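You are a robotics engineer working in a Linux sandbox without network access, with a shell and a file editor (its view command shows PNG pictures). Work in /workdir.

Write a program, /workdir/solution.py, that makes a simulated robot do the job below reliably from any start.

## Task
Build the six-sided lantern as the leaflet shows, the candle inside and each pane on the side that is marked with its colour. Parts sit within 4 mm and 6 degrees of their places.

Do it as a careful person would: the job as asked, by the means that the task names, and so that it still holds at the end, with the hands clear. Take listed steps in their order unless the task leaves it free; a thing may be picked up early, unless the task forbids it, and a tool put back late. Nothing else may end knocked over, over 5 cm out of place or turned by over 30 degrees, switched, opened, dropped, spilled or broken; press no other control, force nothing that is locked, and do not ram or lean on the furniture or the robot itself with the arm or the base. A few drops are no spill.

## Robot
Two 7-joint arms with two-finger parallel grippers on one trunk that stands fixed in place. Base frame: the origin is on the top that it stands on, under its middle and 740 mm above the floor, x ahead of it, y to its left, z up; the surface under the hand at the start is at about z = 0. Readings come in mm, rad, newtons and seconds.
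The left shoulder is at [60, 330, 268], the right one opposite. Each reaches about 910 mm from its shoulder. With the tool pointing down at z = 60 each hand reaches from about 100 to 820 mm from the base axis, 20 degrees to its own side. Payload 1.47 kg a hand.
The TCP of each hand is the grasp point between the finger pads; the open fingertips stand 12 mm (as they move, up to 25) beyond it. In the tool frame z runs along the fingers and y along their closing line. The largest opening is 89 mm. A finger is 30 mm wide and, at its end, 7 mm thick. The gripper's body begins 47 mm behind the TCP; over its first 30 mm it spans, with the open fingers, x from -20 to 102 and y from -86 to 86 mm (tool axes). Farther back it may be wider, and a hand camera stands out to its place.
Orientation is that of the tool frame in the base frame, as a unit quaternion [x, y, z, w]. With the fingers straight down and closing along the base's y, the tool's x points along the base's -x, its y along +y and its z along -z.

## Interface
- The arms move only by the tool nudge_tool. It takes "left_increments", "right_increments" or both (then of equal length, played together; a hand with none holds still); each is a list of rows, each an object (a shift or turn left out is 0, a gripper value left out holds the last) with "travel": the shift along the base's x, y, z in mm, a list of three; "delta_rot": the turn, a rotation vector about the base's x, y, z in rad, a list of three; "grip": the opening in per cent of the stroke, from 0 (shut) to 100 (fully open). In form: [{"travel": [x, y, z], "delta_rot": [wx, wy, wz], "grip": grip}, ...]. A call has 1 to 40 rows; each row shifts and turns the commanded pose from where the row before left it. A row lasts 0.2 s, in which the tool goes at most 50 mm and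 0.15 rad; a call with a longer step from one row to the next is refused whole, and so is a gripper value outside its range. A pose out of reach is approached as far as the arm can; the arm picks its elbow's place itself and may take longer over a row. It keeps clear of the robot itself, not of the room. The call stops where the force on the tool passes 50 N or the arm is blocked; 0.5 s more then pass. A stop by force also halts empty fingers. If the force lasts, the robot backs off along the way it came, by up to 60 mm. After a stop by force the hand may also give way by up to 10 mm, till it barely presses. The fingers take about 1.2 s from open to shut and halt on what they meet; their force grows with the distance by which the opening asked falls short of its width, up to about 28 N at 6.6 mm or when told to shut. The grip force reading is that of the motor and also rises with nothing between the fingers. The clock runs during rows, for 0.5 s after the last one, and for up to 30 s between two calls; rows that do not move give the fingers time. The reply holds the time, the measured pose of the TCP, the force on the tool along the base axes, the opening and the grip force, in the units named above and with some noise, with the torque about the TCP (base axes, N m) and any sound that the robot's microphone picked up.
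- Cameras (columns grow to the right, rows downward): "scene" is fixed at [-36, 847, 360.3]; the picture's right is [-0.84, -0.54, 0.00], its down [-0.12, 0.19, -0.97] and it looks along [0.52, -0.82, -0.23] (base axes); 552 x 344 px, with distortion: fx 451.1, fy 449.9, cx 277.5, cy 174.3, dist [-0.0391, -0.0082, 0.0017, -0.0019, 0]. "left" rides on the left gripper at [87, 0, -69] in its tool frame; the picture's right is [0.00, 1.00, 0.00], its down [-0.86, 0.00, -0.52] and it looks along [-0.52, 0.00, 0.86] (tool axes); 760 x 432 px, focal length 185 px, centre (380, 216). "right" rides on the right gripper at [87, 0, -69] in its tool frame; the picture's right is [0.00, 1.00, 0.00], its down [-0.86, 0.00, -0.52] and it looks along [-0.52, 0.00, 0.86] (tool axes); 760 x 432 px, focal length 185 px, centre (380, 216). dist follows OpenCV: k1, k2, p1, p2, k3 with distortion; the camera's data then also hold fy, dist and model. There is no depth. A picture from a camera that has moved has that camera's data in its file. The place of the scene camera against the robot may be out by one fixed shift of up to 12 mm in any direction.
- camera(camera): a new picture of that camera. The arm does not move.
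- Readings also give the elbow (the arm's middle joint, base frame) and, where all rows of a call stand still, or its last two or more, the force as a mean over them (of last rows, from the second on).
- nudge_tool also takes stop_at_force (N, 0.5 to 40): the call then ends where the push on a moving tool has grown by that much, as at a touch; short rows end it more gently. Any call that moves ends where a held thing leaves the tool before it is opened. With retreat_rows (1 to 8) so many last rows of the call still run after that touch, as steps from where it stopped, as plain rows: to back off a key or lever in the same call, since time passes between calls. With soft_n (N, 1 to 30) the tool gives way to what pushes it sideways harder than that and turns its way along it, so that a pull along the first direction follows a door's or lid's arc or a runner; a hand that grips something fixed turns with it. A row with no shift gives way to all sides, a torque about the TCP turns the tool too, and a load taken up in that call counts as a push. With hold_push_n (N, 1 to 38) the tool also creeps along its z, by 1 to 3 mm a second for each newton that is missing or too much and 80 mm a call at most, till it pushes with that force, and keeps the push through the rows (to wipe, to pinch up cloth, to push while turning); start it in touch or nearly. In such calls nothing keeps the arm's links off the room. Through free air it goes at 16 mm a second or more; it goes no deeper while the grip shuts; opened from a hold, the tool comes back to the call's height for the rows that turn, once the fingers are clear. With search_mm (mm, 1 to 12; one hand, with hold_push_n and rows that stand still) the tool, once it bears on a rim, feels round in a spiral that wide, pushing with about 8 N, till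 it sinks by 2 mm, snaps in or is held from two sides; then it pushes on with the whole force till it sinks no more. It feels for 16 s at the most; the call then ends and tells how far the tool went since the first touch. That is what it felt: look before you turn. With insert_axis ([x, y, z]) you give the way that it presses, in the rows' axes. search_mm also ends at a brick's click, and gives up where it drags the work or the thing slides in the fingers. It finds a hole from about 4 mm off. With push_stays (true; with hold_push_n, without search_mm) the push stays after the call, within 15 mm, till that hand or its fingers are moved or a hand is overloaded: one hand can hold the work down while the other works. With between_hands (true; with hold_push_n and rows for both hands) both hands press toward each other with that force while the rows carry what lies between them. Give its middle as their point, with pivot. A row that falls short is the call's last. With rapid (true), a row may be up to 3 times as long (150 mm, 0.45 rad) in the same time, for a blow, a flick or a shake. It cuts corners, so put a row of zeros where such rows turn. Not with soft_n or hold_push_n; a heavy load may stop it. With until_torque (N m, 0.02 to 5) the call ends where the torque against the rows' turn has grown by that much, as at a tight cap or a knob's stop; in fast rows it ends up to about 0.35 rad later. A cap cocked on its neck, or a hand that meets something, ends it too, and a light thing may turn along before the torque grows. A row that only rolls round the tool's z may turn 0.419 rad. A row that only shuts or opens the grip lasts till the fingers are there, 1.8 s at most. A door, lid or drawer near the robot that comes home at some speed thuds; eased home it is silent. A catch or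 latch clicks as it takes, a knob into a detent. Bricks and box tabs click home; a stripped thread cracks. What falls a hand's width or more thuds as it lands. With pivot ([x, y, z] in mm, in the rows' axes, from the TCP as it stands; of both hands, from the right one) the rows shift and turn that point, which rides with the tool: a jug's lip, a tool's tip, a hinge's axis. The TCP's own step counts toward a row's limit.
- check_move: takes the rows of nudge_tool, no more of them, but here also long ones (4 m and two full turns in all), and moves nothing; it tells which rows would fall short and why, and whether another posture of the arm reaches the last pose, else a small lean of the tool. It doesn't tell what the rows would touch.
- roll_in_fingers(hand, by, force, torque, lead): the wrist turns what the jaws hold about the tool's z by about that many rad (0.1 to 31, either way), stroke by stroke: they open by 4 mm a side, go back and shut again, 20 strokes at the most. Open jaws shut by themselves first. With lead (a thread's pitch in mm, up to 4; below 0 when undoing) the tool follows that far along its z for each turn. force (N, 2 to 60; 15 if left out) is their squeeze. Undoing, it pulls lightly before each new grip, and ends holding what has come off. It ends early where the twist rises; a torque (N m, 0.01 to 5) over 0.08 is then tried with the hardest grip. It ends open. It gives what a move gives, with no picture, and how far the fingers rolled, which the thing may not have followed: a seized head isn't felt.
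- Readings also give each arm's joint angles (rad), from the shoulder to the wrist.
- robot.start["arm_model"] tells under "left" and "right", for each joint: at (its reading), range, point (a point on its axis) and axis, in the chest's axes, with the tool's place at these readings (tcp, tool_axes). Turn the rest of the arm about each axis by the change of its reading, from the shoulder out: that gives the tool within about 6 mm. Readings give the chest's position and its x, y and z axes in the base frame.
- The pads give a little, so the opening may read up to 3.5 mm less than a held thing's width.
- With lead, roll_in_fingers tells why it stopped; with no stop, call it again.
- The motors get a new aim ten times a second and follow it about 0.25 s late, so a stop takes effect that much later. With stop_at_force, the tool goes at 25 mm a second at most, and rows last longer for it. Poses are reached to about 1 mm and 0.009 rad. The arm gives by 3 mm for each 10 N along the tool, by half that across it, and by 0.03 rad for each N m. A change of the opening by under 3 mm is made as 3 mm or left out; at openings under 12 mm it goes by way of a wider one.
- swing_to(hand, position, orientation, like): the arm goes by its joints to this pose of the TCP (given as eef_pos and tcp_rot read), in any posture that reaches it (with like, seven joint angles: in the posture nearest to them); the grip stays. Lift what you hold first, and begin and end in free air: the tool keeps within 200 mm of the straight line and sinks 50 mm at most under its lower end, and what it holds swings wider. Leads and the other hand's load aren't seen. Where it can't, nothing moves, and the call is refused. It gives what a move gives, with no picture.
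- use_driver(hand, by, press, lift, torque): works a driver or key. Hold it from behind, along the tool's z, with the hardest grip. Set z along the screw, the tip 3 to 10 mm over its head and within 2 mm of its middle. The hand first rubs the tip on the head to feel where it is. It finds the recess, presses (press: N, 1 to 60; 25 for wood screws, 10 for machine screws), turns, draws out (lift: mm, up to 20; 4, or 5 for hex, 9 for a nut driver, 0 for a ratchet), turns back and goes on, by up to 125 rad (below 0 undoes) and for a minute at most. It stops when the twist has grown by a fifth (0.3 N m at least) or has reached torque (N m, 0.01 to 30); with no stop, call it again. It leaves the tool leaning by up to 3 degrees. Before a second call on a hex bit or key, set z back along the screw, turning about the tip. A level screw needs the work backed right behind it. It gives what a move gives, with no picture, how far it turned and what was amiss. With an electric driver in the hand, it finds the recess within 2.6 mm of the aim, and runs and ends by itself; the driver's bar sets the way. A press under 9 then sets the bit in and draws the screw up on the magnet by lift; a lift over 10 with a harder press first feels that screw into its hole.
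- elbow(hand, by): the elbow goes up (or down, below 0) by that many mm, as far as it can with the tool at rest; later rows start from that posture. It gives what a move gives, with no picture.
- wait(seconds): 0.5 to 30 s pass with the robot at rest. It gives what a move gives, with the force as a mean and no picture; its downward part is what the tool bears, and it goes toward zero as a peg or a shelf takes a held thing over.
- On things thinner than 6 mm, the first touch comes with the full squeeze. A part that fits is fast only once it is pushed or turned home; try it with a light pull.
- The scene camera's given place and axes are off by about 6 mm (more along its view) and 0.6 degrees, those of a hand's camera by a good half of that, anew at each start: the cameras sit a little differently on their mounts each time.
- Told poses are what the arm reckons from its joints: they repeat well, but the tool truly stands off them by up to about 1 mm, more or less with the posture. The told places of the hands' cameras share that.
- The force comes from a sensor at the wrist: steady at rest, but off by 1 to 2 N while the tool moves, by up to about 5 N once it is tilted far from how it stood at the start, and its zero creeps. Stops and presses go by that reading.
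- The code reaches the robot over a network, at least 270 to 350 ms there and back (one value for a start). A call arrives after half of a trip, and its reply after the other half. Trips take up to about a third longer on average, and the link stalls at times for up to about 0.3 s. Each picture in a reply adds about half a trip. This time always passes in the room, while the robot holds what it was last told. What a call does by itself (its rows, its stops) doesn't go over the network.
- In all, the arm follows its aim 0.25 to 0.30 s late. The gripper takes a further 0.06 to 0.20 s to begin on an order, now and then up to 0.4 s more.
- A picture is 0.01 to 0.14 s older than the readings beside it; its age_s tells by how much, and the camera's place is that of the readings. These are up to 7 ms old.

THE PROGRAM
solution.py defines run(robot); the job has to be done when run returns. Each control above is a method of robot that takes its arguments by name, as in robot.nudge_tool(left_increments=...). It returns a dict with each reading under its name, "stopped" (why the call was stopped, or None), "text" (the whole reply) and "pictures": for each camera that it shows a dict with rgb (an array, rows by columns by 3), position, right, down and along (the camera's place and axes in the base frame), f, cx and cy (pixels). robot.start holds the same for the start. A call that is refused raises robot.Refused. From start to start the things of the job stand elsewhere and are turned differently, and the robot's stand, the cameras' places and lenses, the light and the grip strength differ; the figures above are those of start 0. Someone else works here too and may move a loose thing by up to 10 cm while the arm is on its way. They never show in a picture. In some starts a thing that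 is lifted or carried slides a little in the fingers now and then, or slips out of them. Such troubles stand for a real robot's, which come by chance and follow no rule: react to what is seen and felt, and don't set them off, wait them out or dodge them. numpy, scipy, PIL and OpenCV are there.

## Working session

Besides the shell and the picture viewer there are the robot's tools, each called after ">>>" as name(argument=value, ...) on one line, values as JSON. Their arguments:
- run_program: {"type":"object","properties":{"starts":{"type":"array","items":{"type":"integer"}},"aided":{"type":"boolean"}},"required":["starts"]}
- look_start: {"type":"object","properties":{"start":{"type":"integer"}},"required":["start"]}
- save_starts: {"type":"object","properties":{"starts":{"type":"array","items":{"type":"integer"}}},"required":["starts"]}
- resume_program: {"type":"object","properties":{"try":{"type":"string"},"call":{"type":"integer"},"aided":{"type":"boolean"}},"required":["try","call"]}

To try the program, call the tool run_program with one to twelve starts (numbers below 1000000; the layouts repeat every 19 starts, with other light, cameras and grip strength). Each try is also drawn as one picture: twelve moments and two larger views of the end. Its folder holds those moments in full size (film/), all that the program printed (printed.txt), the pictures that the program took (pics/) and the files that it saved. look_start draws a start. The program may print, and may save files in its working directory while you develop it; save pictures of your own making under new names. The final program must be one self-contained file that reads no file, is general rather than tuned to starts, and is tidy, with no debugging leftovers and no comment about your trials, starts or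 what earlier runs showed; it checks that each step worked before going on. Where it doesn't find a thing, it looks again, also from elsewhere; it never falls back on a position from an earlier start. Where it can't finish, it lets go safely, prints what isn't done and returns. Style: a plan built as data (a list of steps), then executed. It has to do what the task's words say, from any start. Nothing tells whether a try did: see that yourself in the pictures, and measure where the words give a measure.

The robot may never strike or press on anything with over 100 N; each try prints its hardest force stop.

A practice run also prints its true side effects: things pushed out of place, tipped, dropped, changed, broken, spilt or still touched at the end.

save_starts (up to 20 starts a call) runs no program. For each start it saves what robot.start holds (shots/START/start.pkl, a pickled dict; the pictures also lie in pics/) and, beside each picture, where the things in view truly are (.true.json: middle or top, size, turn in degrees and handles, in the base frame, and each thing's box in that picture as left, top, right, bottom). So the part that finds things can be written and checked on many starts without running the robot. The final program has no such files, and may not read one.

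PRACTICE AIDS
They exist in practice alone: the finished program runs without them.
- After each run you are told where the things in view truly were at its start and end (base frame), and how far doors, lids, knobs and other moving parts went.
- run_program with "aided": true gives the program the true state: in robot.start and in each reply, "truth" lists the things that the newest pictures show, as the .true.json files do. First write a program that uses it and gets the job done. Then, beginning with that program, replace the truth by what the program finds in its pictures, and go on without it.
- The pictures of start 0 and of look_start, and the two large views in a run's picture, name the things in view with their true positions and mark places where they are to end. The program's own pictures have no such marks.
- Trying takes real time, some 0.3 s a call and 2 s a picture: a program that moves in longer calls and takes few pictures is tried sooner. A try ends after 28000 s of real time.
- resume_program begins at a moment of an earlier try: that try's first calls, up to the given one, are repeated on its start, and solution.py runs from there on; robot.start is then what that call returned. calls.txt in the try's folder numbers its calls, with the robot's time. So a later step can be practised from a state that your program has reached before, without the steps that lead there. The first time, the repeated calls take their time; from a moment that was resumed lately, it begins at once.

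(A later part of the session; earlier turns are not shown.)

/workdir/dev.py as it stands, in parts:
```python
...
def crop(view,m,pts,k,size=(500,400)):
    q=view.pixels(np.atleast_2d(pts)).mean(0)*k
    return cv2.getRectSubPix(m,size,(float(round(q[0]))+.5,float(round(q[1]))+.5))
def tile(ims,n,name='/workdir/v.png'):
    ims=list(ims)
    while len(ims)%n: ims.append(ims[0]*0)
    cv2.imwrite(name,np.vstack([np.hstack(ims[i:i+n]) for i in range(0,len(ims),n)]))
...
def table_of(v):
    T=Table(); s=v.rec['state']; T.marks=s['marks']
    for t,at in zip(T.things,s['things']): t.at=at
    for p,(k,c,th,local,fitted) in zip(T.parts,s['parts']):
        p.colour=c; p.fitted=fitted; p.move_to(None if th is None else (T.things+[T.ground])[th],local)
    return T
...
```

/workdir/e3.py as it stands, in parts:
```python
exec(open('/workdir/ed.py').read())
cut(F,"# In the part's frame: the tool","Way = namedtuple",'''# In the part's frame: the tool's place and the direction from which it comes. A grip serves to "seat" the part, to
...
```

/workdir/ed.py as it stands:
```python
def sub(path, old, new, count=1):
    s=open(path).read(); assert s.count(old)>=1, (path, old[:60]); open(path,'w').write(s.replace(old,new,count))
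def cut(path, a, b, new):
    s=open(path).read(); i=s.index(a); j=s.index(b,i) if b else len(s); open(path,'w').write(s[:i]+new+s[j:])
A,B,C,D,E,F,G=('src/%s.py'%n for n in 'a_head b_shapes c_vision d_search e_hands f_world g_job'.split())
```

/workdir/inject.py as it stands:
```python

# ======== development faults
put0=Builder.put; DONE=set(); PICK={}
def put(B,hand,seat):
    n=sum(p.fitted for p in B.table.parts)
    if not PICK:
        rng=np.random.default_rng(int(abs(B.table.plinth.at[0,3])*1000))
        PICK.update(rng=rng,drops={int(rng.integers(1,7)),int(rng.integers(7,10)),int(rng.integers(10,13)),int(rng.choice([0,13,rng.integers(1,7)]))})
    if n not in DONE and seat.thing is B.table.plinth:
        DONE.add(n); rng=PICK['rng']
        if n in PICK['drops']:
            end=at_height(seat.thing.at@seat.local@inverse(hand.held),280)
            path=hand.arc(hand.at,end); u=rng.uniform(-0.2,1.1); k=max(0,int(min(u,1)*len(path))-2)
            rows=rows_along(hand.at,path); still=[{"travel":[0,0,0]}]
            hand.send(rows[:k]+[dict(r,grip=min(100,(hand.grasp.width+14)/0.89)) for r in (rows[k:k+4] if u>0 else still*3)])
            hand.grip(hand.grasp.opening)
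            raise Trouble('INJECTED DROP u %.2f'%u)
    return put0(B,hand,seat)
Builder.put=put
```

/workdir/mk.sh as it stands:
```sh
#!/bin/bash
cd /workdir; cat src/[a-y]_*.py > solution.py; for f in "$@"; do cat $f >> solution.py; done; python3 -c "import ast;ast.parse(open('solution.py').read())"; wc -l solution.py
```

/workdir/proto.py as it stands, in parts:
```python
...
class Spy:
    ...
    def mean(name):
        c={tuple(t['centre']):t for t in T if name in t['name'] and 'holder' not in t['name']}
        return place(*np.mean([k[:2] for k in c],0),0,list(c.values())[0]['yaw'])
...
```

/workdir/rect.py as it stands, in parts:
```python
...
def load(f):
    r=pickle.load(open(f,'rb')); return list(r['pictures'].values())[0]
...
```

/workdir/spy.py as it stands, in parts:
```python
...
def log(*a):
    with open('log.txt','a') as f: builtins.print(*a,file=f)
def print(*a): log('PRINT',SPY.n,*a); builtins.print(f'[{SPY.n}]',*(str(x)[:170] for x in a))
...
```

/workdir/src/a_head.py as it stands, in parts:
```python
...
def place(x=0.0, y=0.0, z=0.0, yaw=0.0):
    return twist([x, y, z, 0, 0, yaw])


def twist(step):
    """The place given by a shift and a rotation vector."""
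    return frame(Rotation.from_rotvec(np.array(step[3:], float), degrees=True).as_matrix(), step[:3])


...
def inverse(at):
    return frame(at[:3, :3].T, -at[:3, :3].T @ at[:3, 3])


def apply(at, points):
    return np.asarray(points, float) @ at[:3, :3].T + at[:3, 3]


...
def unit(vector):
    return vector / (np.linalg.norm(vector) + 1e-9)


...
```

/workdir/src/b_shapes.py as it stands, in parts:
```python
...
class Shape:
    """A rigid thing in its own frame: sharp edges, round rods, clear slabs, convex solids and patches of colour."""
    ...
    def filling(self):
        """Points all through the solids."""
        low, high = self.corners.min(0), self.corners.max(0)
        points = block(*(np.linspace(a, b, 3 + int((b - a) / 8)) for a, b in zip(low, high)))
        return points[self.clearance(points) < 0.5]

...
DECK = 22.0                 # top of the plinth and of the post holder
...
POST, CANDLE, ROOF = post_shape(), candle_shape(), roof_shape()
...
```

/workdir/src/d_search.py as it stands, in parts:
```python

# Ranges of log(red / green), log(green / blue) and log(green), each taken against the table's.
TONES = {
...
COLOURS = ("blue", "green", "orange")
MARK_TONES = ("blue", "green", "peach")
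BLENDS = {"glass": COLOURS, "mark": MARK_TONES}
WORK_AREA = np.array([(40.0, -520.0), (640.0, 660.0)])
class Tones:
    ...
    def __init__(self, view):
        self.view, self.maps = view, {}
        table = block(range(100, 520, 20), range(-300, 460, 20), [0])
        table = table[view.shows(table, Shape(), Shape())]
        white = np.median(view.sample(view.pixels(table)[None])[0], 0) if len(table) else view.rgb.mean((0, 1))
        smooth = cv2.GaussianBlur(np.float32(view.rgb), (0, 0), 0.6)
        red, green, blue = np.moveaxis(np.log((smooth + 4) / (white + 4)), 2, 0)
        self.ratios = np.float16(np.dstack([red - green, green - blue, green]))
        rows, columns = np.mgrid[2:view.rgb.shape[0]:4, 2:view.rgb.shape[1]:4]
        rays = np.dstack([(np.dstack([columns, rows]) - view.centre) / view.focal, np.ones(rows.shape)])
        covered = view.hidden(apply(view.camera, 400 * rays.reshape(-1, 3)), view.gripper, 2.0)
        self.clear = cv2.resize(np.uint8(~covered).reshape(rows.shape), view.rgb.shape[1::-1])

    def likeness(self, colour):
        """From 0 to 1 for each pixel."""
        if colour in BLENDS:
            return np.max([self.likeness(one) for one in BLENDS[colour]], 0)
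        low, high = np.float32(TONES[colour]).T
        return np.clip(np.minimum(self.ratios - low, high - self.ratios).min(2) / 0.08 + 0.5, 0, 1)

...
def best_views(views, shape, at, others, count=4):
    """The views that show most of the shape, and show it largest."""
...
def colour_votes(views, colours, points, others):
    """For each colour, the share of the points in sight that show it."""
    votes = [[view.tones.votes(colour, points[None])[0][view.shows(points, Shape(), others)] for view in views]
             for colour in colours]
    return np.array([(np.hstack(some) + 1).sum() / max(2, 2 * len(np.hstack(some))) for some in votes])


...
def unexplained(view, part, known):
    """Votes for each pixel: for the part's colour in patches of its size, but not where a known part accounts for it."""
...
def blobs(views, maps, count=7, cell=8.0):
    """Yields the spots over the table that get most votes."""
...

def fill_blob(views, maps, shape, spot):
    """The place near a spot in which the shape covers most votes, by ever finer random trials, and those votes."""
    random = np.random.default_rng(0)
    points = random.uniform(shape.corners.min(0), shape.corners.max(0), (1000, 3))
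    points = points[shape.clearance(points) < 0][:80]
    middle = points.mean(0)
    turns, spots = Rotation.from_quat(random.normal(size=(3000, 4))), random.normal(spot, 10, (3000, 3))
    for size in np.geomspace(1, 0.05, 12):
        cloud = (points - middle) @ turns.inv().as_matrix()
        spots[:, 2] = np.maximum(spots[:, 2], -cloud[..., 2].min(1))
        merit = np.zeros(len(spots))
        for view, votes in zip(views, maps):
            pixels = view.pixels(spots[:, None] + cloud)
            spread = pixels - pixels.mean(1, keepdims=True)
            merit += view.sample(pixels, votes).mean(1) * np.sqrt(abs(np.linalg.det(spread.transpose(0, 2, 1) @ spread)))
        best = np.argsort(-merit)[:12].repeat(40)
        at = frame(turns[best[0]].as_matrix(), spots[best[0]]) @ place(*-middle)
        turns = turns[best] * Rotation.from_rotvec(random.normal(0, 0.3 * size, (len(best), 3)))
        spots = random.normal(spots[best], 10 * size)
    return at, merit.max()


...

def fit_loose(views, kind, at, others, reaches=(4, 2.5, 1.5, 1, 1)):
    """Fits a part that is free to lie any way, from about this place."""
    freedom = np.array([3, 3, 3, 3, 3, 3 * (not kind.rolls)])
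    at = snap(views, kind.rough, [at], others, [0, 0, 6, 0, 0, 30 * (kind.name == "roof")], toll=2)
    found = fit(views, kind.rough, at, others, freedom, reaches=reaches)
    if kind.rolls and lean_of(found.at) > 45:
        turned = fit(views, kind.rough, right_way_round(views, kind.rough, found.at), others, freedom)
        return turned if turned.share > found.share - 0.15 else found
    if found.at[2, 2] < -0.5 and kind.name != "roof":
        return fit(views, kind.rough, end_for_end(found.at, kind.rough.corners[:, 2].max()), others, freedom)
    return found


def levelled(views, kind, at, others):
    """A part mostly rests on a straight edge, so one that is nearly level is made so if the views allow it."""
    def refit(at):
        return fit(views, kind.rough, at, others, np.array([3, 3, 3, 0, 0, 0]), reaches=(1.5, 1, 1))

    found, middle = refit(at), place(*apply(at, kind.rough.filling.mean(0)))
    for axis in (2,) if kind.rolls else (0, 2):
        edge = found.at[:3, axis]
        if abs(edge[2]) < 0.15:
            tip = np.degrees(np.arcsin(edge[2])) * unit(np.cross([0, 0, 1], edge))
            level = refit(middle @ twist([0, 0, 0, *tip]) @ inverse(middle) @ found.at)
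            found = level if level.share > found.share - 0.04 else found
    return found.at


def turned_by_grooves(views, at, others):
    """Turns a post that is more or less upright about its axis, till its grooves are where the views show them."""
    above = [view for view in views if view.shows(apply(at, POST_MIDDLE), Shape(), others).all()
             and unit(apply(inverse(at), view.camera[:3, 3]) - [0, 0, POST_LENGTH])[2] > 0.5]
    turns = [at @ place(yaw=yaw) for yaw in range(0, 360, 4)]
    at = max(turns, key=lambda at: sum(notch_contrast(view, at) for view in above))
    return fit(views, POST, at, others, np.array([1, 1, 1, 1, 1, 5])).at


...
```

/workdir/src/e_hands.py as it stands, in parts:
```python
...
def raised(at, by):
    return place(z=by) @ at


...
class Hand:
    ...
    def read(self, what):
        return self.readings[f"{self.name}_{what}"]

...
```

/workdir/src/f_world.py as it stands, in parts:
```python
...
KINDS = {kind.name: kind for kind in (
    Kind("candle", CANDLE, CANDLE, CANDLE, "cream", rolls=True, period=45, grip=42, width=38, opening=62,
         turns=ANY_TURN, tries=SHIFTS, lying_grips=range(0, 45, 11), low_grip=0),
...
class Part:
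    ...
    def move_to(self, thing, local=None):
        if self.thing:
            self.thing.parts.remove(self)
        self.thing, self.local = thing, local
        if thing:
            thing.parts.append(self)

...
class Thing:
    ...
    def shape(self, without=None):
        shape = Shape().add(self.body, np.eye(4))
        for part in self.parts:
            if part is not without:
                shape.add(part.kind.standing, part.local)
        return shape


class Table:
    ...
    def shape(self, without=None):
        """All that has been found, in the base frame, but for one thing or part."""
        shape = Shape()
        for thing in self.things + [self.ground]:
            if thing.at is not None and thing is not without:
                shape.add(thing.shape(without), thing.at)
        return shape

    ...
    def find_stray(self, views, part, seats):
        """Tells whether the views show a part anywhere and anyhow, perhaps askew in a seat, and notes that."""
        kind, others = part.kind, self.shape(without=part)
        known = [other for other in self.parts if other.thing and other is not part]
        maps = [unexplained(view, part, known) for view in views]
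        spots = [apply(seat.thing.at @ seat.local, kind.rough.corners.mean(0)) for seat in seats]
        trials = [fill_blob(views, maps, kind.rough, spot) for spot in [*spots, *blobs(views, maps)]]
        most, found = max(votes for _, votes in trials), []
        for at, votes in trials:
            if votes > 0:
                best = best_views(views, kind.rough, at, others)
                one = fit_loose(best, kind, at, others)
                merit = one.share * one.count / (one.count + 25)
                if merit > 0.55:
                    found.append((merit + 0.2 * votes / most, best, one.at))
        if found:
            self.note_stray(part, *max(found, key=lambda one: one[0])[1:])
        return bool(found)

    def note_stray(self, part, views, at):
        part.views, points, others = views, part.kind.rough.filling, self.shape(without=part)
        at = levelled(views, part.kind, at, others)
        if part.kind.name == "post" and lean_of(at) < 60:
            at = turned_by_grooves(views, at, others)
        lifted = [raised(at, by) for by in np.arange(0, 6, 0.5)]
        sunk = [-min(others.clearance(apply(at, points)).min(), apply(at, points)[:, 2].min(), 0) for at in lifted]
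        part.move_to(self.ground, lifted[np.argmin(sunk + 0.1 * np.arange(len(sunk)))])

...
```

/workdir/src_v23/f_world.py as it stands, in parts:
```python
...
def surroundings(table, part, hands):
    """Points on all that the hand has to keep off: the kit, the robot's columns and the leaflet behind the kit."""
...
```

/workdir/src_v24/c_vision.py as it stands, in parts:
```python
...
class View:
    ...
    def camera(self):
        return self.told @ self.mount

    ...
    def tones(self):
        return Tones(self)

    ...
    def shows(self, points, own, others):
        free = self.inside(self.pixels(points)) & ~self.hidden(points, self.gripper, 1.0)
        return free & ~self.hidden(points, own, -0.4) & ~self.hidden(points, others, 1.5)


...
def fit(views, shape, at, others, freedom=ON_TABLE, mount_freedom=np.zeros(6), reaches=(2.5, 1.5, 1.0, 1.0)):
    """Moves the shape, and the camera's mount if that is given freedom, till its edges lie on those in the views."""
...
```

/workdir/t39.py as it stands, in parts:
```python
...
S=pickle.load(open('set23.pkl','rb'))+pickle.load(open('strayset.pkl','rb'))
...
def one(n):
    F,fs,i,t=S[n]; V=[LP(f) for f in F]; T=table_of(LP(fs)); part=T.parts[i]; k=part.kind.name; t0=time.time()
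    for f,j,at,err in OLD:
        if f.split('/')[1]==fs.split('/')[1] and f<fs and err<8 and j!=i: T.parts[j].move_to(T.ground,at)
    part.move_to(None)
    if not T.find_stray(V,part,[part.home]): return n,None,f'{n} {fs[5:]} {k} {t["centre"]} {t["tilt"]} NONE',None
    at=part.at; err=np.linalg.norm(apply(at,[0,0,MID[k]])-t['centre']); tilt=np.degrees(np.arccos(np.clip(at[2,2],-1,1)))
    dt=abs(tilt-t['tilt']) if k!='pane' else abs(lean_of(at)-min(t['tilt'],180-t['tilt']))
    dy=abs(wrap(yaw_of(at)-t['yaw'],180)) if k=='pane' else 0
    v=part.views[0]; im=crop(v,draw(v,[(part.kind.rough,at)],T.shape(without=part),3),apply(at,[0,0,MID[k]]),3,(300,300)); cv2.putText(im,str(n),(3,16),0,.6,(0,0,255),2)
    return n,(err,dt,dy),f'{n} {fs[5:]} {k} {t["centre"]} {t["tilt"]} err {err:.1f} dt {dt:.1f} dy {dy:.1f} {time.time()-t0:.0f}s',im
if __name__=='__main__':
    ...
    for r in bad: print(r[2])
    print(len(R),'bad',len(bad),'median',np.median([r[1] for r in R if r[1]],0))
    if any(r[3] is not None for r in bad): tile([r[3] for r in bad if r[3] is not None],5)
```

```bash
cd /workdir && cat > e4.py <<'EOF'
exec(open('/workdir/ed.py').read())
cut(D,"def levelled(","def turned_by_grooves",'''def best_nearby(views, kind, found, others, trials=24):
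    """Fits a loose part again from places scattered round the best one so far, since one fit may stick at wrong edges."""
    random, middle = np.random.default_rng(0), place(*kind.rough.filling.mean(0))
    for _ in range(trials):
        at = found.at @ middle @ twist(random.normal(0, [5, 5, 5, 7, 7, 7])) @ inverse(middle)
        found = max(found, fit_loose(views, kind, at, others), key=merit_of)
    return found


def levelled(views, shape, at, others):
    """A part mostly rests on a straight edge, so one that is nearly level is made so if the views allow it."""
    def refit(at):
        return fit(views, shape, at, others, np.array([3, 3, 3, 0, 0, 0]), reaches=(1.5, 1, 1))

    found, middle = refit(at), place(*apply(at, shape.edges[:, 0].mean(0)))
    for axis in range(3):
        edge = found.at[:3, axis]
        if abs(edge[2]) < 0.15:
            tip = np.degrees(np.arcsin(edge[2])) * unit(np.cross([0, 0, 1], edge))
            level = refit(middle @ twist([0, 0, 0, *tip]) @ inverse(middle) @ found.at)
            found = level if level.share > found.share - 0.04 else found
    return found.at


''')
sub(D,"def fit_loose(",'''def merit_of(found):
    return found.share * found.count / (found.count + 25)


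def fit_loose(''')
sub(F,'''        at = levelled(views, part.kind, at, others)
        if part.kind.name == "post"''','''        if not part.kind.rolls:
            at = levelled(views, part.kind.rough, at, others)
        if part.kind.name == "post"''')
cut(F,"        most, found = max(votes","    def note_stray",'''        most, found = max(votes for _, votes in trials), []
        for at, votes in trials:
            if votes > 0:
                best = best_views(views, kind.rough, at, others)
                found.append((fit_loose(best, kind, at, others), best, 0.2 * votes / most))
        found = sorted(found, key=lambda one: -merit_of(one[0]) - one[2])[:2]
        found = [(best_nearby(best, kind, one, others), best, bonus) for one, best, bonus in found]
        found = [one for one in found if merit_of(one[0]) > 0.55]
        if found:
            one, best, _ = max(found, key=lambda one: merit_of(one[0]) + one[2])
            self.note_stray(part, best, one.at)
        return bool(found)

''')
EOF
python3 e4.py; export OMP_NUM_THREADS=1 OPENBLAS_NUM_THREADS=1; time python3 t39.py
```

```text
1 023_start0/p081.pkl pane [365.0, -273.0, 26.0] 90 err 1.7 dt 0.4 dy 62.9 6s
5 023_start0/p212.pkl candle [198.0, -30.0, 19.0] 90 err 2.6 dt 5.6 dy 0.0 8s
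6 023_start0/p247.pkl roof [499.0, 142.0, 65.0] 12 err 5.8 dt 0.6 dy 0.0 6s
12 023_start3/p076.pkl pane [309.0, -242.0, 50.0] 90 err 4.2 dt 12.3 dy 71.0 6s
23 023_start4/p207.pkl candle [241.0, 27.0, 19.0] 90 err 17.6 dt 3.2 dy 0.0 8s
30 023_start6/p210.pkl candle [189.0, 234.0, 19.0] 90 NONE
31 023_start6/p240.pkl roof [649.0, 302.0, 51.0] 0 NONE
32 023_start7/p050.pkl post [313.0, -69.0, 9.0] 90 err 5.4 dt 5.9 dy 0.0 8s
33 023_start7/p082.pkl pane [459.0, -387.0, 2.0] 90 err 5.7 dt 1.3 dy 0.1 6s
37 023_start7/p210.pkl candle [156.0, -337.0, 19.0] 90 NONE
51 023_start9/p254.pkl roof [455.0, 137.0, 66.0] 12 err 5.9 dt 0.1 dy 0.0 6s
58 024_start4/p191.pkl post [240.0, 70.0, 9.0] 90 err 3.3 dt 5.2 dy 0.0 8s
62 024_start7/p426.pkl pane [391.0, -253.0, 67.0] 31 err 15.3 dt 2.4 dy 0.6 6s
63 024_start7/p450.pkl pane [388.0, -255.0, 68.0] 27 err 5.3 dt 1.6 dy 0.5 6s
64 024_start7/p474.pkl pane [384.0, -256.0, 68.0] 26 err 10.1 dt 1.2 dy 0.3 6s
65 024_start7/p498.pkl pane [378.0, -260.0, 68.0] 26 err 6.0 dt 1.1 dy 0.3 6s
66 024_start7/p522.pkl pane [372.0, -263.0, 68.0] 27 err 6.8 dt 1.8 dy 0.7 6s
67 024_start7/p546.pkl pane [365.0, -266.0, 68.0] 27 err 4.9 dt 0.5 dy 0.7 6s
70 025_start1/p420.pkl pane [269.0, -47.0, 2.0] 90 err 5.3 dt 2.4 dy 0.6 6s
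72 025_start1/p560.pkl pane [435.0, -36.0, 2.0] 90 err 5.4 dt 1.3 dy 0.0 6s
90 bad 20 median [2.5  1.35 0.01]/workdir/src/d_search.py:217: RuntimeWarning: Mean of empty slice.
  found, middle = refit(at), place(*apply(at, shape.edges[:, 0].mean(0)))
numpy/_core/_methods.py:136: RuntimeWarning: invalid value encountered in divide
  ret = um.true_divide(
/workdir/src/d_search.py:217: RuntimeWarning: Mean of empty slice.
  found, middle = refit(at), place(*apply(at, shape.edges[:, 0].mean(0)))
numpy/_core/_methods.py:136: RuntimeWarning: invalid value encountered in divide
  ret = um.true_divide(

real	5m11.299s
user	10m3.514s
sys	0m6.173s
```

```bash
cd /workdir && cat > e5.py <<'EOF'
exec(open('/workdir/ed.py').read())
cut(D,"def best_nearby(","def turned_by_grooves",'''def best_nearby(views, part, found, others, trials=24):
    """Fits a loose part again from places scattered round the best one so far, since one fit may stick at wrong edges."""
    def worth(found):
        return merit_of(found) + 0.5 * colour_votes(views, [part.tone], apply(found.at, points), others)[0]

    random, points = np.random.default_rng(0), part.kind.rough.filling
    for _ in range(trials):
        at = found.at @ place(*points.mean(0)) @ twist(random.normal(0, [5, 5, 5, 7, 7, 7])) @ place(*-points.mean(0))
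        found = max(found, fit_loose(views, part.kind, at, others), key=worth)
    return found


def levelled(views, shape, at, others):
    """Makes a part's edges level that are nearly so, if it then rests on the table or a deck and the views allow it."""
    def refit(at):
        return fit(views, shape, at, others, np.array([3, 3, 3, 0, 0, 0]), reaches=(1.5, 1, 1))

    found, middle = refit(at), place(*apply(at, shape.filling.mean(0)))
    for axis in (2, 0, 1):
        edge = found.at[:3, axis]
        tip = np.degrees(np.arcsin(edge[2].clip(-1, 1))) * unit(np.cross([0, 0, 1], edge))
        if abs(edge[2]) < 0.15:
            level = refit(middle @ twist([0, 0, 0, *tip]) @ inverse(middle) @ found.at)
            miss = min(np.array([0, DECK + 1]) - apply(level.at, shape.corners)[:, 2].min(), key=abs)
            if abs(miss) < 5 and level.share > found.share - 0.04:
                found = level._replace(at=raised(level.at, miss))
    return found.at


''')
sub(F,'''        if not part.kind.rolls:
            at = levelled(views, part.kind.rough, at, others)
''','''        at = levelled(views, part.kind.rough, at, others)
''')
sub(F,"best_nearby(best, kind, one, others)","best_nearby(best, part, one, others)")
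sub(F,"-merit_of(one[0]) - one[2])[:2]","-merit_of(one[0]) - one[2])[:2]")
EOF
python3 e5.py; export OMP_NUM_THREADS=1 OPENBLAS_NUM_THREADS=1; time python3 t39.py; cat > t40.py <<'EOF'
exec(open('t39.py').read().split("if __name__")[0])
ims=[]
for n in (30,37,50,23):
    F,fs,i,t=S[n]; V=[LP(f) for f in F]; p=np.array([t['centre']],float)
    V=sorted([v for v in V if v.shows(p,Shape(),Shape()).all()],key=lambda v:np.linalg.norm(v.camera[:3,3]-p))
    print(n,len(V))
    for v in (V+V+V)[:3]:
        m=cv2.resize(v.rgb[...,::-1],None,fx=3,fy=3,interpolation=cv2.INTER_CUBIC); L=cv2.resize(np.uint8(255*np.dstack([v.tones.likeness('cream')]*3)),None,fx=3,fy=3)
        ims+=[crop(v,m,p,3,(220,220)),crop(v,L,p,3,(220,220))]
tile(ims,6)
EOF
python3 t40.py
```

```text
1 023_start0/p081.pkl pane [365.0, -273.0, 26.0] 90 err 1.8 dt 0.0 dy 62.9 7s
6 023_start0/p247.pkl roof [499.0, 142.0, 65.0] 12 err 5.8 dt 0.6 dy 0.0 9s
12 023_start3/p076.pkl pane [309.0, -242.0, 50.0] 90 err 4.2 dt 12.3 dy 71.0 7s
23 023_start4/p207.pkl candle [241.0, 27.0, 19.0] 90 err 18.1 dt 5.0 dy 0.0 9s
30 023_start6/p210.pkl candle [189.0, 234.0, 19.0] 90 NONE
31 023_start6/p240.pkl roof [649.0, 302.0, 51.0] 0 NONE
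33 023_start7/p082.pkl pane [459.0, -387.0, 2.0] 90 err 4.8 dt 0.0 dy 0.2 7s
37 023_start7/p210.pkl candle [156.0, -337.0, 19.0] 90 NONE
51 023_start9/p254.pkl roof [455.0, 137.0, 66.0] 12 err 5.9 dt 0.2 dy 0.0 9s
58 024_start4/p191.pkl post [240.0, 70.0, 9.0] 90 err 3.3 dt 5.2 dy 0.0 10s
62 024_start7/p426.pkl pane [391.0, -253.0, 67.0] 31 err 15.3 dt 2.4 dy 0.6 7s
63 024_start7/p450.pkl pane [388.0, -255.0, 68.0] 27 err 5.2 dt 1.6 dy 0.5 7s
64 024_start7/p474.pkl pane [384.0, -256.0, 68.0] 26 err 10.1 dt 1.2 dy 0.3 8s
65 024_start7/p498.pkl pane [378.0, -260.0, 68.0] 26 err 5.6 dt 1.1 dy 0.3 8s
66 024_start7/p522.pkl pane [372.0, -263.0, 68.0] 27 err 6.4 dt 1.8 dy 0.7 7s
67 024_start7/p546.pkl pane [365.0, -266.0, 68.0] 27 err 4.9 dt 0.5 dy 0.7 7s
90 bad 16 median [2.   0.   0.05]
30 7
37 6
50 7
23 6
real	6m18.081s
user	12m13.358s
sys	0m6.384s
```

View /workdir/v.png

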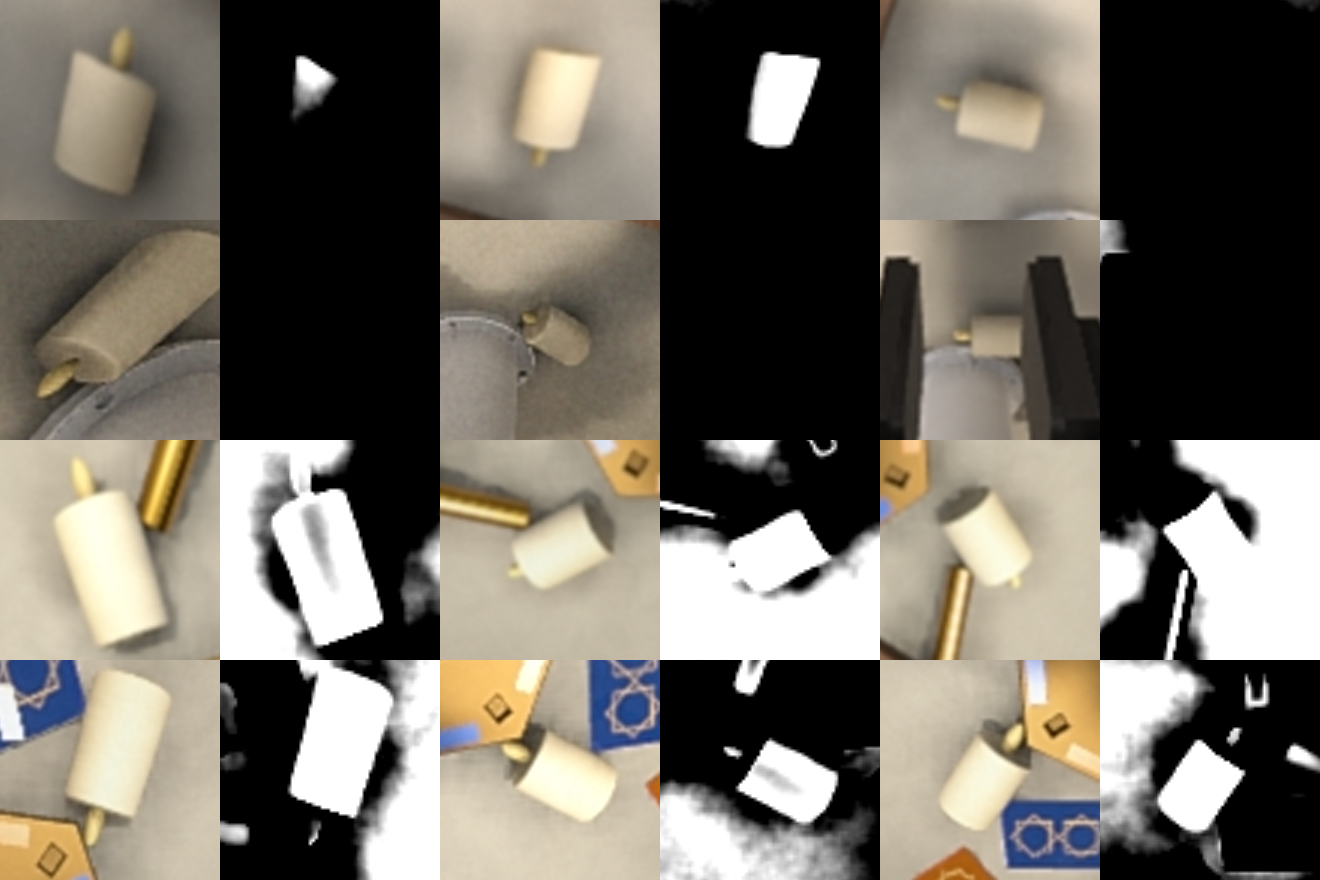

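```bash
cd /workdir && cat > e6.py <<'EOF'
exec(open('/workdir/ed.py').read())
sub(C,"# Ranges of log(red / green), log(green / blue) and log(green), each taken against the table's.",
"# Ranges of log(red / green), log(green / blue) and log(green), each taken against the table's, and perhaps of\n# log(green) against its surroundings.")
sub(C,'''    "wood":''','''    "pale": [(-0.15, 0.12), (-0.08, 0.33), (-9, 9), (0.12, 9)],
    "wood":''')
sub(C,'''        self.ratios = np.float16(np.dstack([red - green, green - blue, green]))
''','''        around = np.log((cv2.medianBlur(view.rgb[..., 1].copy(), 91) + 4.0) / (white[1] + 4))
        self.ratios = np.float16(np.dstack([red - green, green - blue, green, green - around]))
''')
sub(C,'''        return np.clip(np.minimum(self.ratios - low, high - self.ratios).min(2)''','''        ratios = self.ratios[..., :len(low)]
        return np.clip(np.minimum(ratios - low, high - ratios).min(2)''')
sub(F,'CANDLE, CANDLE, CANDLE, "cream"','CANDLE, CANDLE, CANDLE, "pale"')
sub('t40.py',"'cream'","'pale'")
EOF
python3 e6.py; python3 t40.py; cp v.png v2.png; python3 - <<'EOF'
import pickle
S=pickle.load(open('/workdir/set23.pkl','rb'))+pickle.load(open('/workdir/strayset.pkl','rb'))
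open('/workdir/candles.txt','w').write(' '.join(str(n) for n,s in enumerate(S) if 'votive' in s[3]['name']))
EOF
OMP_NUM_THREADS=1 python3 t39.py $(cat candles.txt)
```

```text
30 7
37 6
50 7
23 6
5 023_start0/p212.pkl candle [198.0, -30.0, 19.0] 90 err 2.8 dt 4.8 dy 0.0 9s
16 023_start3/p203.pkl candle [308.0, 93.0, 19.0] 90 err 1.2 dt 0.0 dy 0.0 9s
23 023_start4/p207.pkl candle [241.0, 27.0, 19.0] 90 err 18.1 dt 5.0 dy 0.0 9s
30 023_start6/p210.pkl candle [189.0, 234.0, 19.0] 90 NONE
37 023_start7/p210.pkl candle [156.0, -337.0, 19.0] 90 NONE
43 023_start8/p205.pkl candle [302.0, 15.0, 23.0] 91 err 1.5 dt 4.3 dy 0.0 8s
50 023_start9/p218.pkl candle [274.0, 55.0, 19.0] 90 err 2.0 dt 0.0 dy 0.0 9s
77 025_start3/p081.pkl candle [124.0, 87.0, 19.0] 90 err 0.5 dt 0.0 dy 0.0 8s
8 bad 8 median [1.75 2.17 0.  ]Traceback (most recent call last):
  File "/workdir/e6.py", line 2, in <module>
    sub(C,"# Ranges of log(red / green), log(green / blue) and log(green), each taken against the table's.",
    ~~~^^^^^^^^^^^^^^^^^^^^^^^^^^^^^^^^^^^^^^^^^^^^^^^^^^^^^^^^^^^^^^^^^^^^^^^^^^^^^^^^^^^^^^^^^^^^^^^^^^^^^
    "# Ranges of log(red / green), log(green / blue) and log(green), each taken against the table's, and perhaps of\n# log(green) against its surroundings.")
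    ^^^^^^^^^^^^^^^^^^^^^^^^^^^^^^^^^^^^^^^^^^^^^^^^^^^^^^^^^^^^^^^^^^^^^^^^^^^^^^^^^^^^^^^^^^^^^^^^^^^^^^^^^^^^^^^^^^^^^^^^^^^^^^^^^^^^^^^^^^^^^^^^^^^^^^^^^
  File "<string>", line 2, in sub
AssertionError: ('src/c_vision.py', '# Ranges of log(red / green), log(green / blue) and log(gree')
```

View /workdir/v2.png

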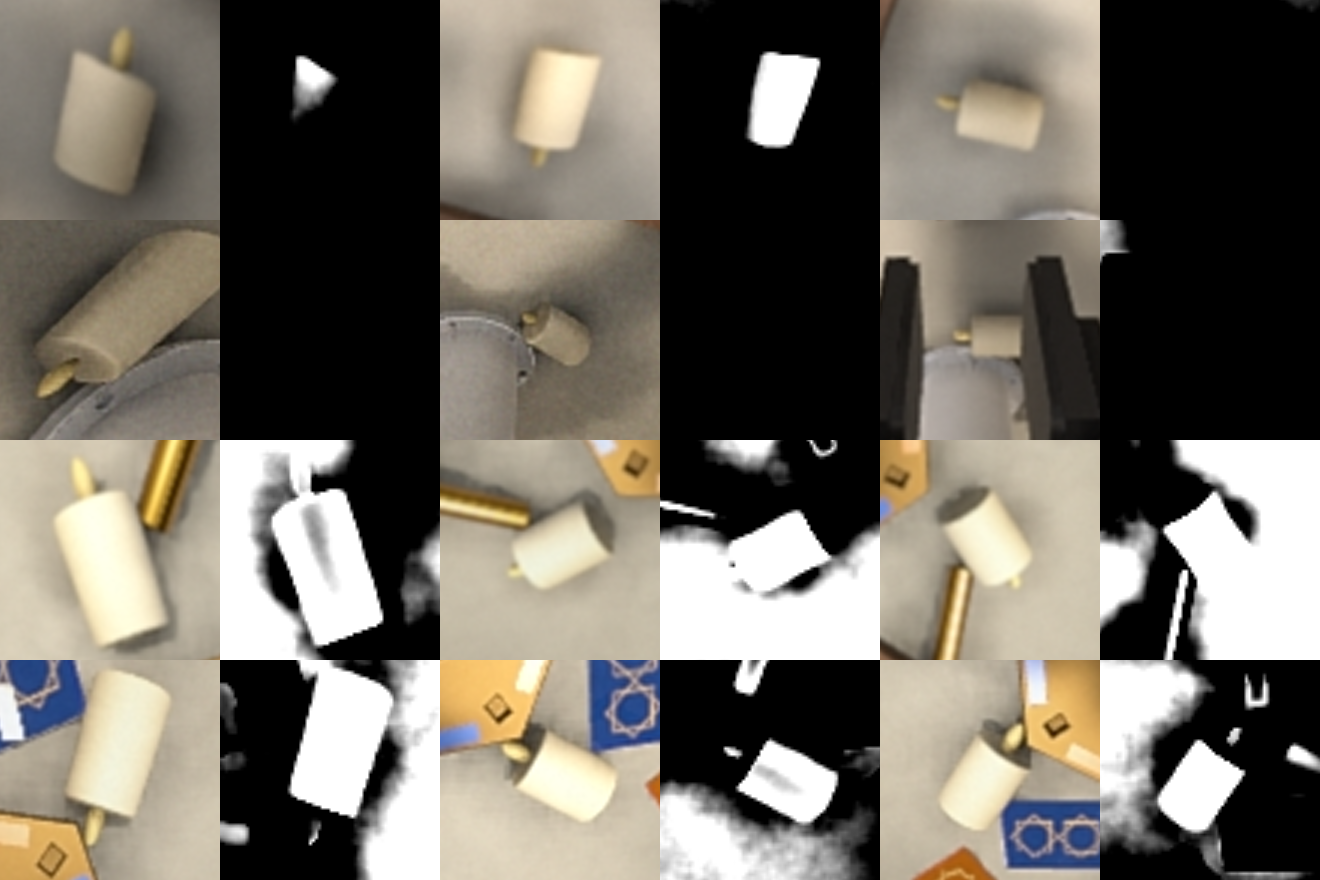

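```bash
cd /workdir && sed -i 's/sub(C,/sub(D,/' e6.py && python3 e6.py; OMP_NUM_THREADS=1 python3 t39.py $(cat candles.txt)
```

```text
5 023_start0/p212.pkl candle [198.0, -30.0, 19.0] 90 err 3.3 dt 5.5 dy 0.0 8s
16 023_start3/p203.pkl candle [308.0, 93.0, 19.0] 90 err 2.9 dt 7.0 dy 0.0 8s
23 023_start4/p207.pkl candle [241.0, 27.0, 19.0] 90 err 1.9 dt 0.0 dy 0.0 8s
30 023_start6/p210.pkl candle [189.0, 234.0, 19.0] 90 err 2.9 dt 0.0 dy 0.0 8s
37 023_start7/p210.pkl candle [156.0, -337.0, 19.0] 90 NONE
43 023_start8/p205.pkl candle [302.0, 15.0, 23.0] 91 err 1.6 dt 4.2 dy 0.0 8s
50 023_start9/p218.pkl candle [274.0, 55.0, 19.0] 90 err 2.0 dt 0.0 dy 0.0 8s
77 025_start3/p081.pkl candle [124.0, 87.0, 19.0] 90 NONE
8 bad 8 median [2.44 2.1  0.  ]
```

```bash
cd /workdir && cat > t41.py <<'EOF'
exec(open('t39.py').read().split("if __name__")[0])
ims=[]
for n in (37,77):
    F,fs,i,t=S[n]; V=[LP(f) for f in F]; p=np.array([t['centre']],float); T=table_of(LP(fs)); part=T.parts[i]; part.move_to(None)
    maps=[unexplained(v,part,[o for o in T.parts if o.thing]) for v in V]
    print(n,[b.round().tolist() for b in blobs(V,maps)])
    at,votes=fill_blob(V,maps,CANDLE,p[0]); oth=T.shape(); b=best_views(V,CANDLE,at,oth); f=fit_loose(b,part.kind,at,oth); print(apply(f.at,[0,0,34]),votes,f.share,f.count)
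    o=sorted(range(len(V)),key=lambda k:np.linalg.norm(V[k].camera[:3,3]-p))
    for k in o[:3]:
        v=V[k]; m=cv2.resize(v.rgb[...,::-1],None,fx=2,fy=2,interpolation=cv2.INTER_CUBIC); L=cv2.resize(np.uint8(np.dstack([127+97*maps[k].clip(-1.3,1.3)]*3)),None,fx=2,fy=2)
        ims+=[crop(v,m,p,2,(220,220)),crop(v,L,p,2,(220,220))]
tile(ims,6)
EOF
python3 t41.py
```

```text
37 [[472.0, -232.0, 4.0], [576.0, -24.0, 28.0], [448.0, -200.0, 4.0], [304.0, -400.0, 4.0], [576.0, -112.0, 36.0], [288.0, 152.0, 116.0], [320.0, -376.0, 36.0]]
[ 154.75 -344.92   15.65] 8081.162048234679 0.5266903914590747 281
77 [[576.0, -136.0, 36.0], [128.0, 80.0, 36.0], [576.0, -32.0, 28.0], [576.0, -224.0, 28.0], [576.0, 72.0, 28.0], [584.0, 168.0, 36.0], [600.0, -128.0, 68.0]]
[140.58  79.52  53.55] 11703.339020572625 0.36328125 256
```

View /workdir/v.png

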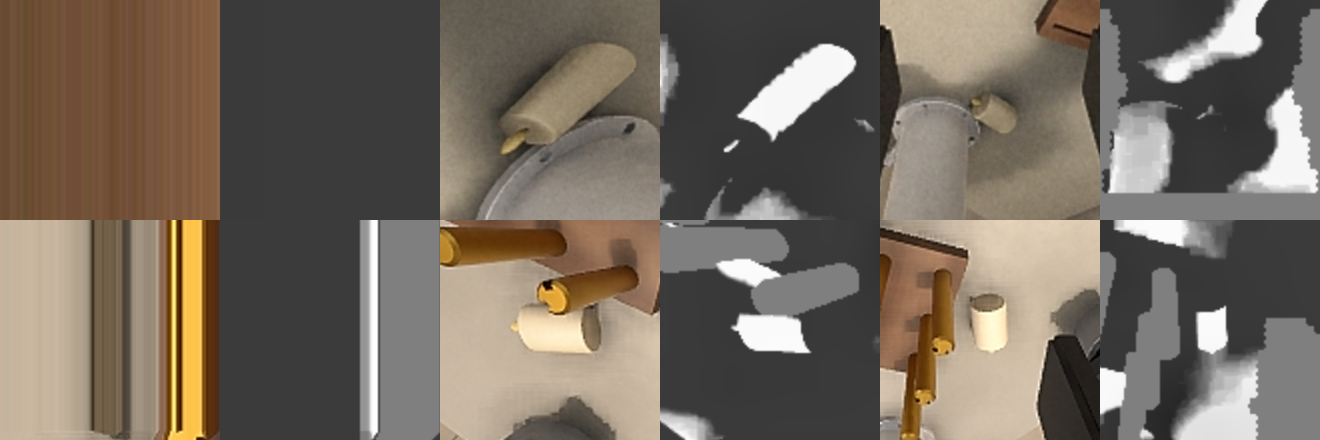

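```bash
cd /workdir && cat > e7.py <<'EOF'
exec(open('/workdir/ed.py').read())
sub(D,'BLENDS = {"glass": COLOURS, "mark": MARK_TONES}','BLENDS = {"glass": COLOURS, "mark": MARK_TONES, "wax": ("cream", "pale")}')
sub(F,'CANDLE, CANDLE, CANDLE, "pale"','CANDLE, CANDLE, CANDLE, "wax"')
EOF
python3 e7.py; OMP_NUM_THREADS=1 python3 t39.py $(cat candles.txt)
cat > e8.py <<'EOF'
exec(open('/workdir/ed.py').read())
sub(D,'''        return np.max([self.likeness(one) for one in BLENDS[colour]], 0)''','''        return np.max([self.likeness(one) for one in BLENDS[colour]], 0)''')
EOF
./mk.sh inject.py spy.py
```

```text
5 023_start0/p212.pkl candle [198.0, -30.0, 19.0] 90 NONE
16 023_start3/p203.pkl candle [308.0, 93.0, 19.0] 90 err 6.7 dt 5.9 dy 0.0 9s
23 023_start4/p207.pkl candle [241.0, 27.0, 19.0] 90 NONE
30 023_start6/p210.pkl candle [189.0, 234.0, 19.0] 90 err 2.7 dt 0.0 dy 0.0 9s
37 023_start7/p210.pkl candle [156.0, -337.0, 19.0] 90 err 525.9 dt 66.2 dy 0.0 7s
43 023_start8/p205.pkl candle [302.0, 15.0, 23.0] 91 err 7.0 dt 4.2 dy 0.0 9s
50 023_start9/p218.pkl candle [274.0, 55.0, 19.0] 90 err 1.8 dt 4.2 dy 0.0 9s
77 025_start3/p081.pkl candle [124.0, 87.0, 19.0] 90 NONE
8 bad 8 median [6.66 4.17 0.  ]
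1978 solution.py
```

```bash
cd /workdir && cat > e8.py <<'EOF'
exec(open('/workdir/ed.py').read())
sub(D,', "wax": ("cream", "pale")}','}')
sub(F,'CANDLE, CANDLE, CANDLE, "wax"','CANDLE, CANDLE, CANDLE, "pale"')
sub(D,'''def fill_blob(views, maps, shape, spot):
    """The place near a spot in which the shape covers most votes, by ever finer random trials, and those votes."""''',
'''def fill_blob(views, maps, shape, spot, aloft):
    """The place near a spot, up to that far over the table, in which the shape covers most votes, and those votes."""''')
sub(D,"spots[:, 2] = np.maximum(spots[:, 2], -cloud[..., 2].min(1))","spots[:, 2] = np.clip(spots[:, 2], -cloud[..., 2].min(1), aloft - cloud[..., 2].min(1))")
cut(D,"def best_nearby(","def levelled(",'''def worth_of(found, views, part, others):
    """How well a fit agrees with the views in its edges and its colour, from 0 to 1.5."""
    colour = colour_votes(views, [part.tone], apply(found.at, part.kind.rough.filling), others)[0]
    return found.share * found.count / (found.count + 25) + 0.5 * colour


def best_nearby(found, views, part, others, trials=24):
    """Fits a loose part again from places scattered round the best one so far, since one fit may stick at wrong edges."""
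    random, middle = np.random.default_rng(0), place(*part.kind.rough.filling.mean(0))
    for _ in range(trials):
        at = found.at @ middle @ twist(random.normal(0, [5, 5, 5, 7, 7, 7])) @ inverse(middle)
        found = max(found, fit_loose(views, part.kind, at, others), key=lambda one: worth_of(one, views, part, others))
    return found


''')
cut(D,"def merit_of(","def fit_loose(","")
cut(F,"        trials = [fill_blob","    def note_stray",'''        trials = [fill_blob(views, maps, kind.rough, *start) for start in product([*spots, *blobs(views, maps)], (2, 150))]
        most, found = max(votes for _, votes in trials), []
        for at, votes in trials:
            if votes > 0:
                best = best_views(views, kind.rough, at, others)
                found.append((fit_loose(best, kind, at, others), best, 0.2 * votes / most))

        def worth(one):
            return worth_of(*one[:2], part, others) + one[2]

        found = [(best_nearby(*one[:2], part, others), *one[1:]) for one in sorted(found, key=worth)[-2:]]
        best = max(found, key=worth, default=None)
        if best and worth(best) > 1.0 and best[0].share > 0.6:
            self.note_stray(part, best[1], best[0].at)
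        return part.thing is self.ground

''')
sub('t39.py',"    at=part.at; err=","    w=worth_of(fit(part.views,part.kind.rough,part.at,T.shape(without=part),np.ones(6),reaches=(1,)),part.views,part,T.shape(without=part)); at=part.at; err=")
sub('t39.py',"(err,dt,dy),f'{n} ","(err,dt,dy,w),f'{n} w{w:.2f} ")
sub('t39.py',"    print(len(R),'bad'","    print(np.sort([r[1][3] for r in R if r[1]])[:12].round(2))\n    print(len(R),'bad'")
EOF
python3 e8.py; ./mk.sh inject.py spy.py; OMP_NUM_THREADS=1 timeout 570 python3 t39.py
```

```text
1979 solution.py
1 w1.25 023_start0/p081.pkl pane [365.0, -273.0, 26.0] 90 err 1.8 dt 0.0 dy 22.3 10s
5 w1.07 023_start0/p212.pkl candle [198.0, -30.0, 19.0] 90 err 3.3 dt 5.5 dy 0.0 12s
6 w1.30 023_start0/p247.pkl roof [499.0, 142.0, 65.0] 12 err 5.8 dt 0.5 dy 0.0 12s
12 w0.96 023_start3/p076.pkl pane [309.0, -242.0, 50.0] 90 err 4.2 dt 12.3 dy 71.0 9s
16 w1.12 023_start3/p203.pkl candle [308.0, 93.0, 19.0] 90 err 2.9 dt 7.0 dy 0.0 11s
23 023_start4/p207.pkl candle [241.0, 27.0, 19.0] 90 NONE
31 023_start6/p240.pkl roof [649.0, 302.0, 51.0] 0 NONE
37 023_start7/p210.pkl candle [156.0, -337.0, 19.0] 90 NONE
51 w1.35 023_start9/p254.pkl roof [455.0, 137.0, 66.0] 12 err 6.0 dt 0.1 dy 0.0 10s
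58 w1.00 024_start4/p191.pkl post [240.0, 70.0, 9.0] 90 err 3.3 dt 5.2 dy 0.0 12s
61 w0.87 024_start7/p402.pkl pane [394.0, -251.0, 65.0] 35 err 9.7 dt 0.5 dy 0.7 9s
62 w0.94 024_start7/p426.pkl pane [391.0, -253.0, 67.0] 31 err 15.3 dt 2.4 dy 0.6 9s
63 w1.09 024_start7/p450.pkl pane [388.0, -255.0, 68.0] 27 err 5.2 dt 1.6 dy 0.5 9s
64 w1.12 024_start7/p474.pkl pane [384.0, -256.0, 68.0] 26 err 14.4 dt 0.0 dy 31.9 9s
65 w1.10 024_start7/p498.pkl pane [378.0, -260.0, 68.0] 26 err 5.6 dt 1.1 dy 0.3 10s
66 w1.04 024_start7/p522.pkl pane [372.0, -263.0, 68.0] 27 err 6.4 dt 1.8 dy 0.7 9s
67 w1.02 024_start7/p546.pkl pane [365.0, -266.0, 68.0] 27 err 5.5 dt 0.2 dy 0.6 9s
77 025_start3/p081.pkl candle [124.0, 87.0, 19.0] 90 NONE
85 w0.82 025_start8/p087.pkl post [92.0, -7.0, 9.0] 90 err 5.5 dt 4.8 dy 0.0 11s
[0.82 0.86 0.87 0.93 0.94 0.96 0.96 0.97 1.   1.01 1.02 1.03]
90 bad 19 median [2.04 0.   0.01 1.18]
```

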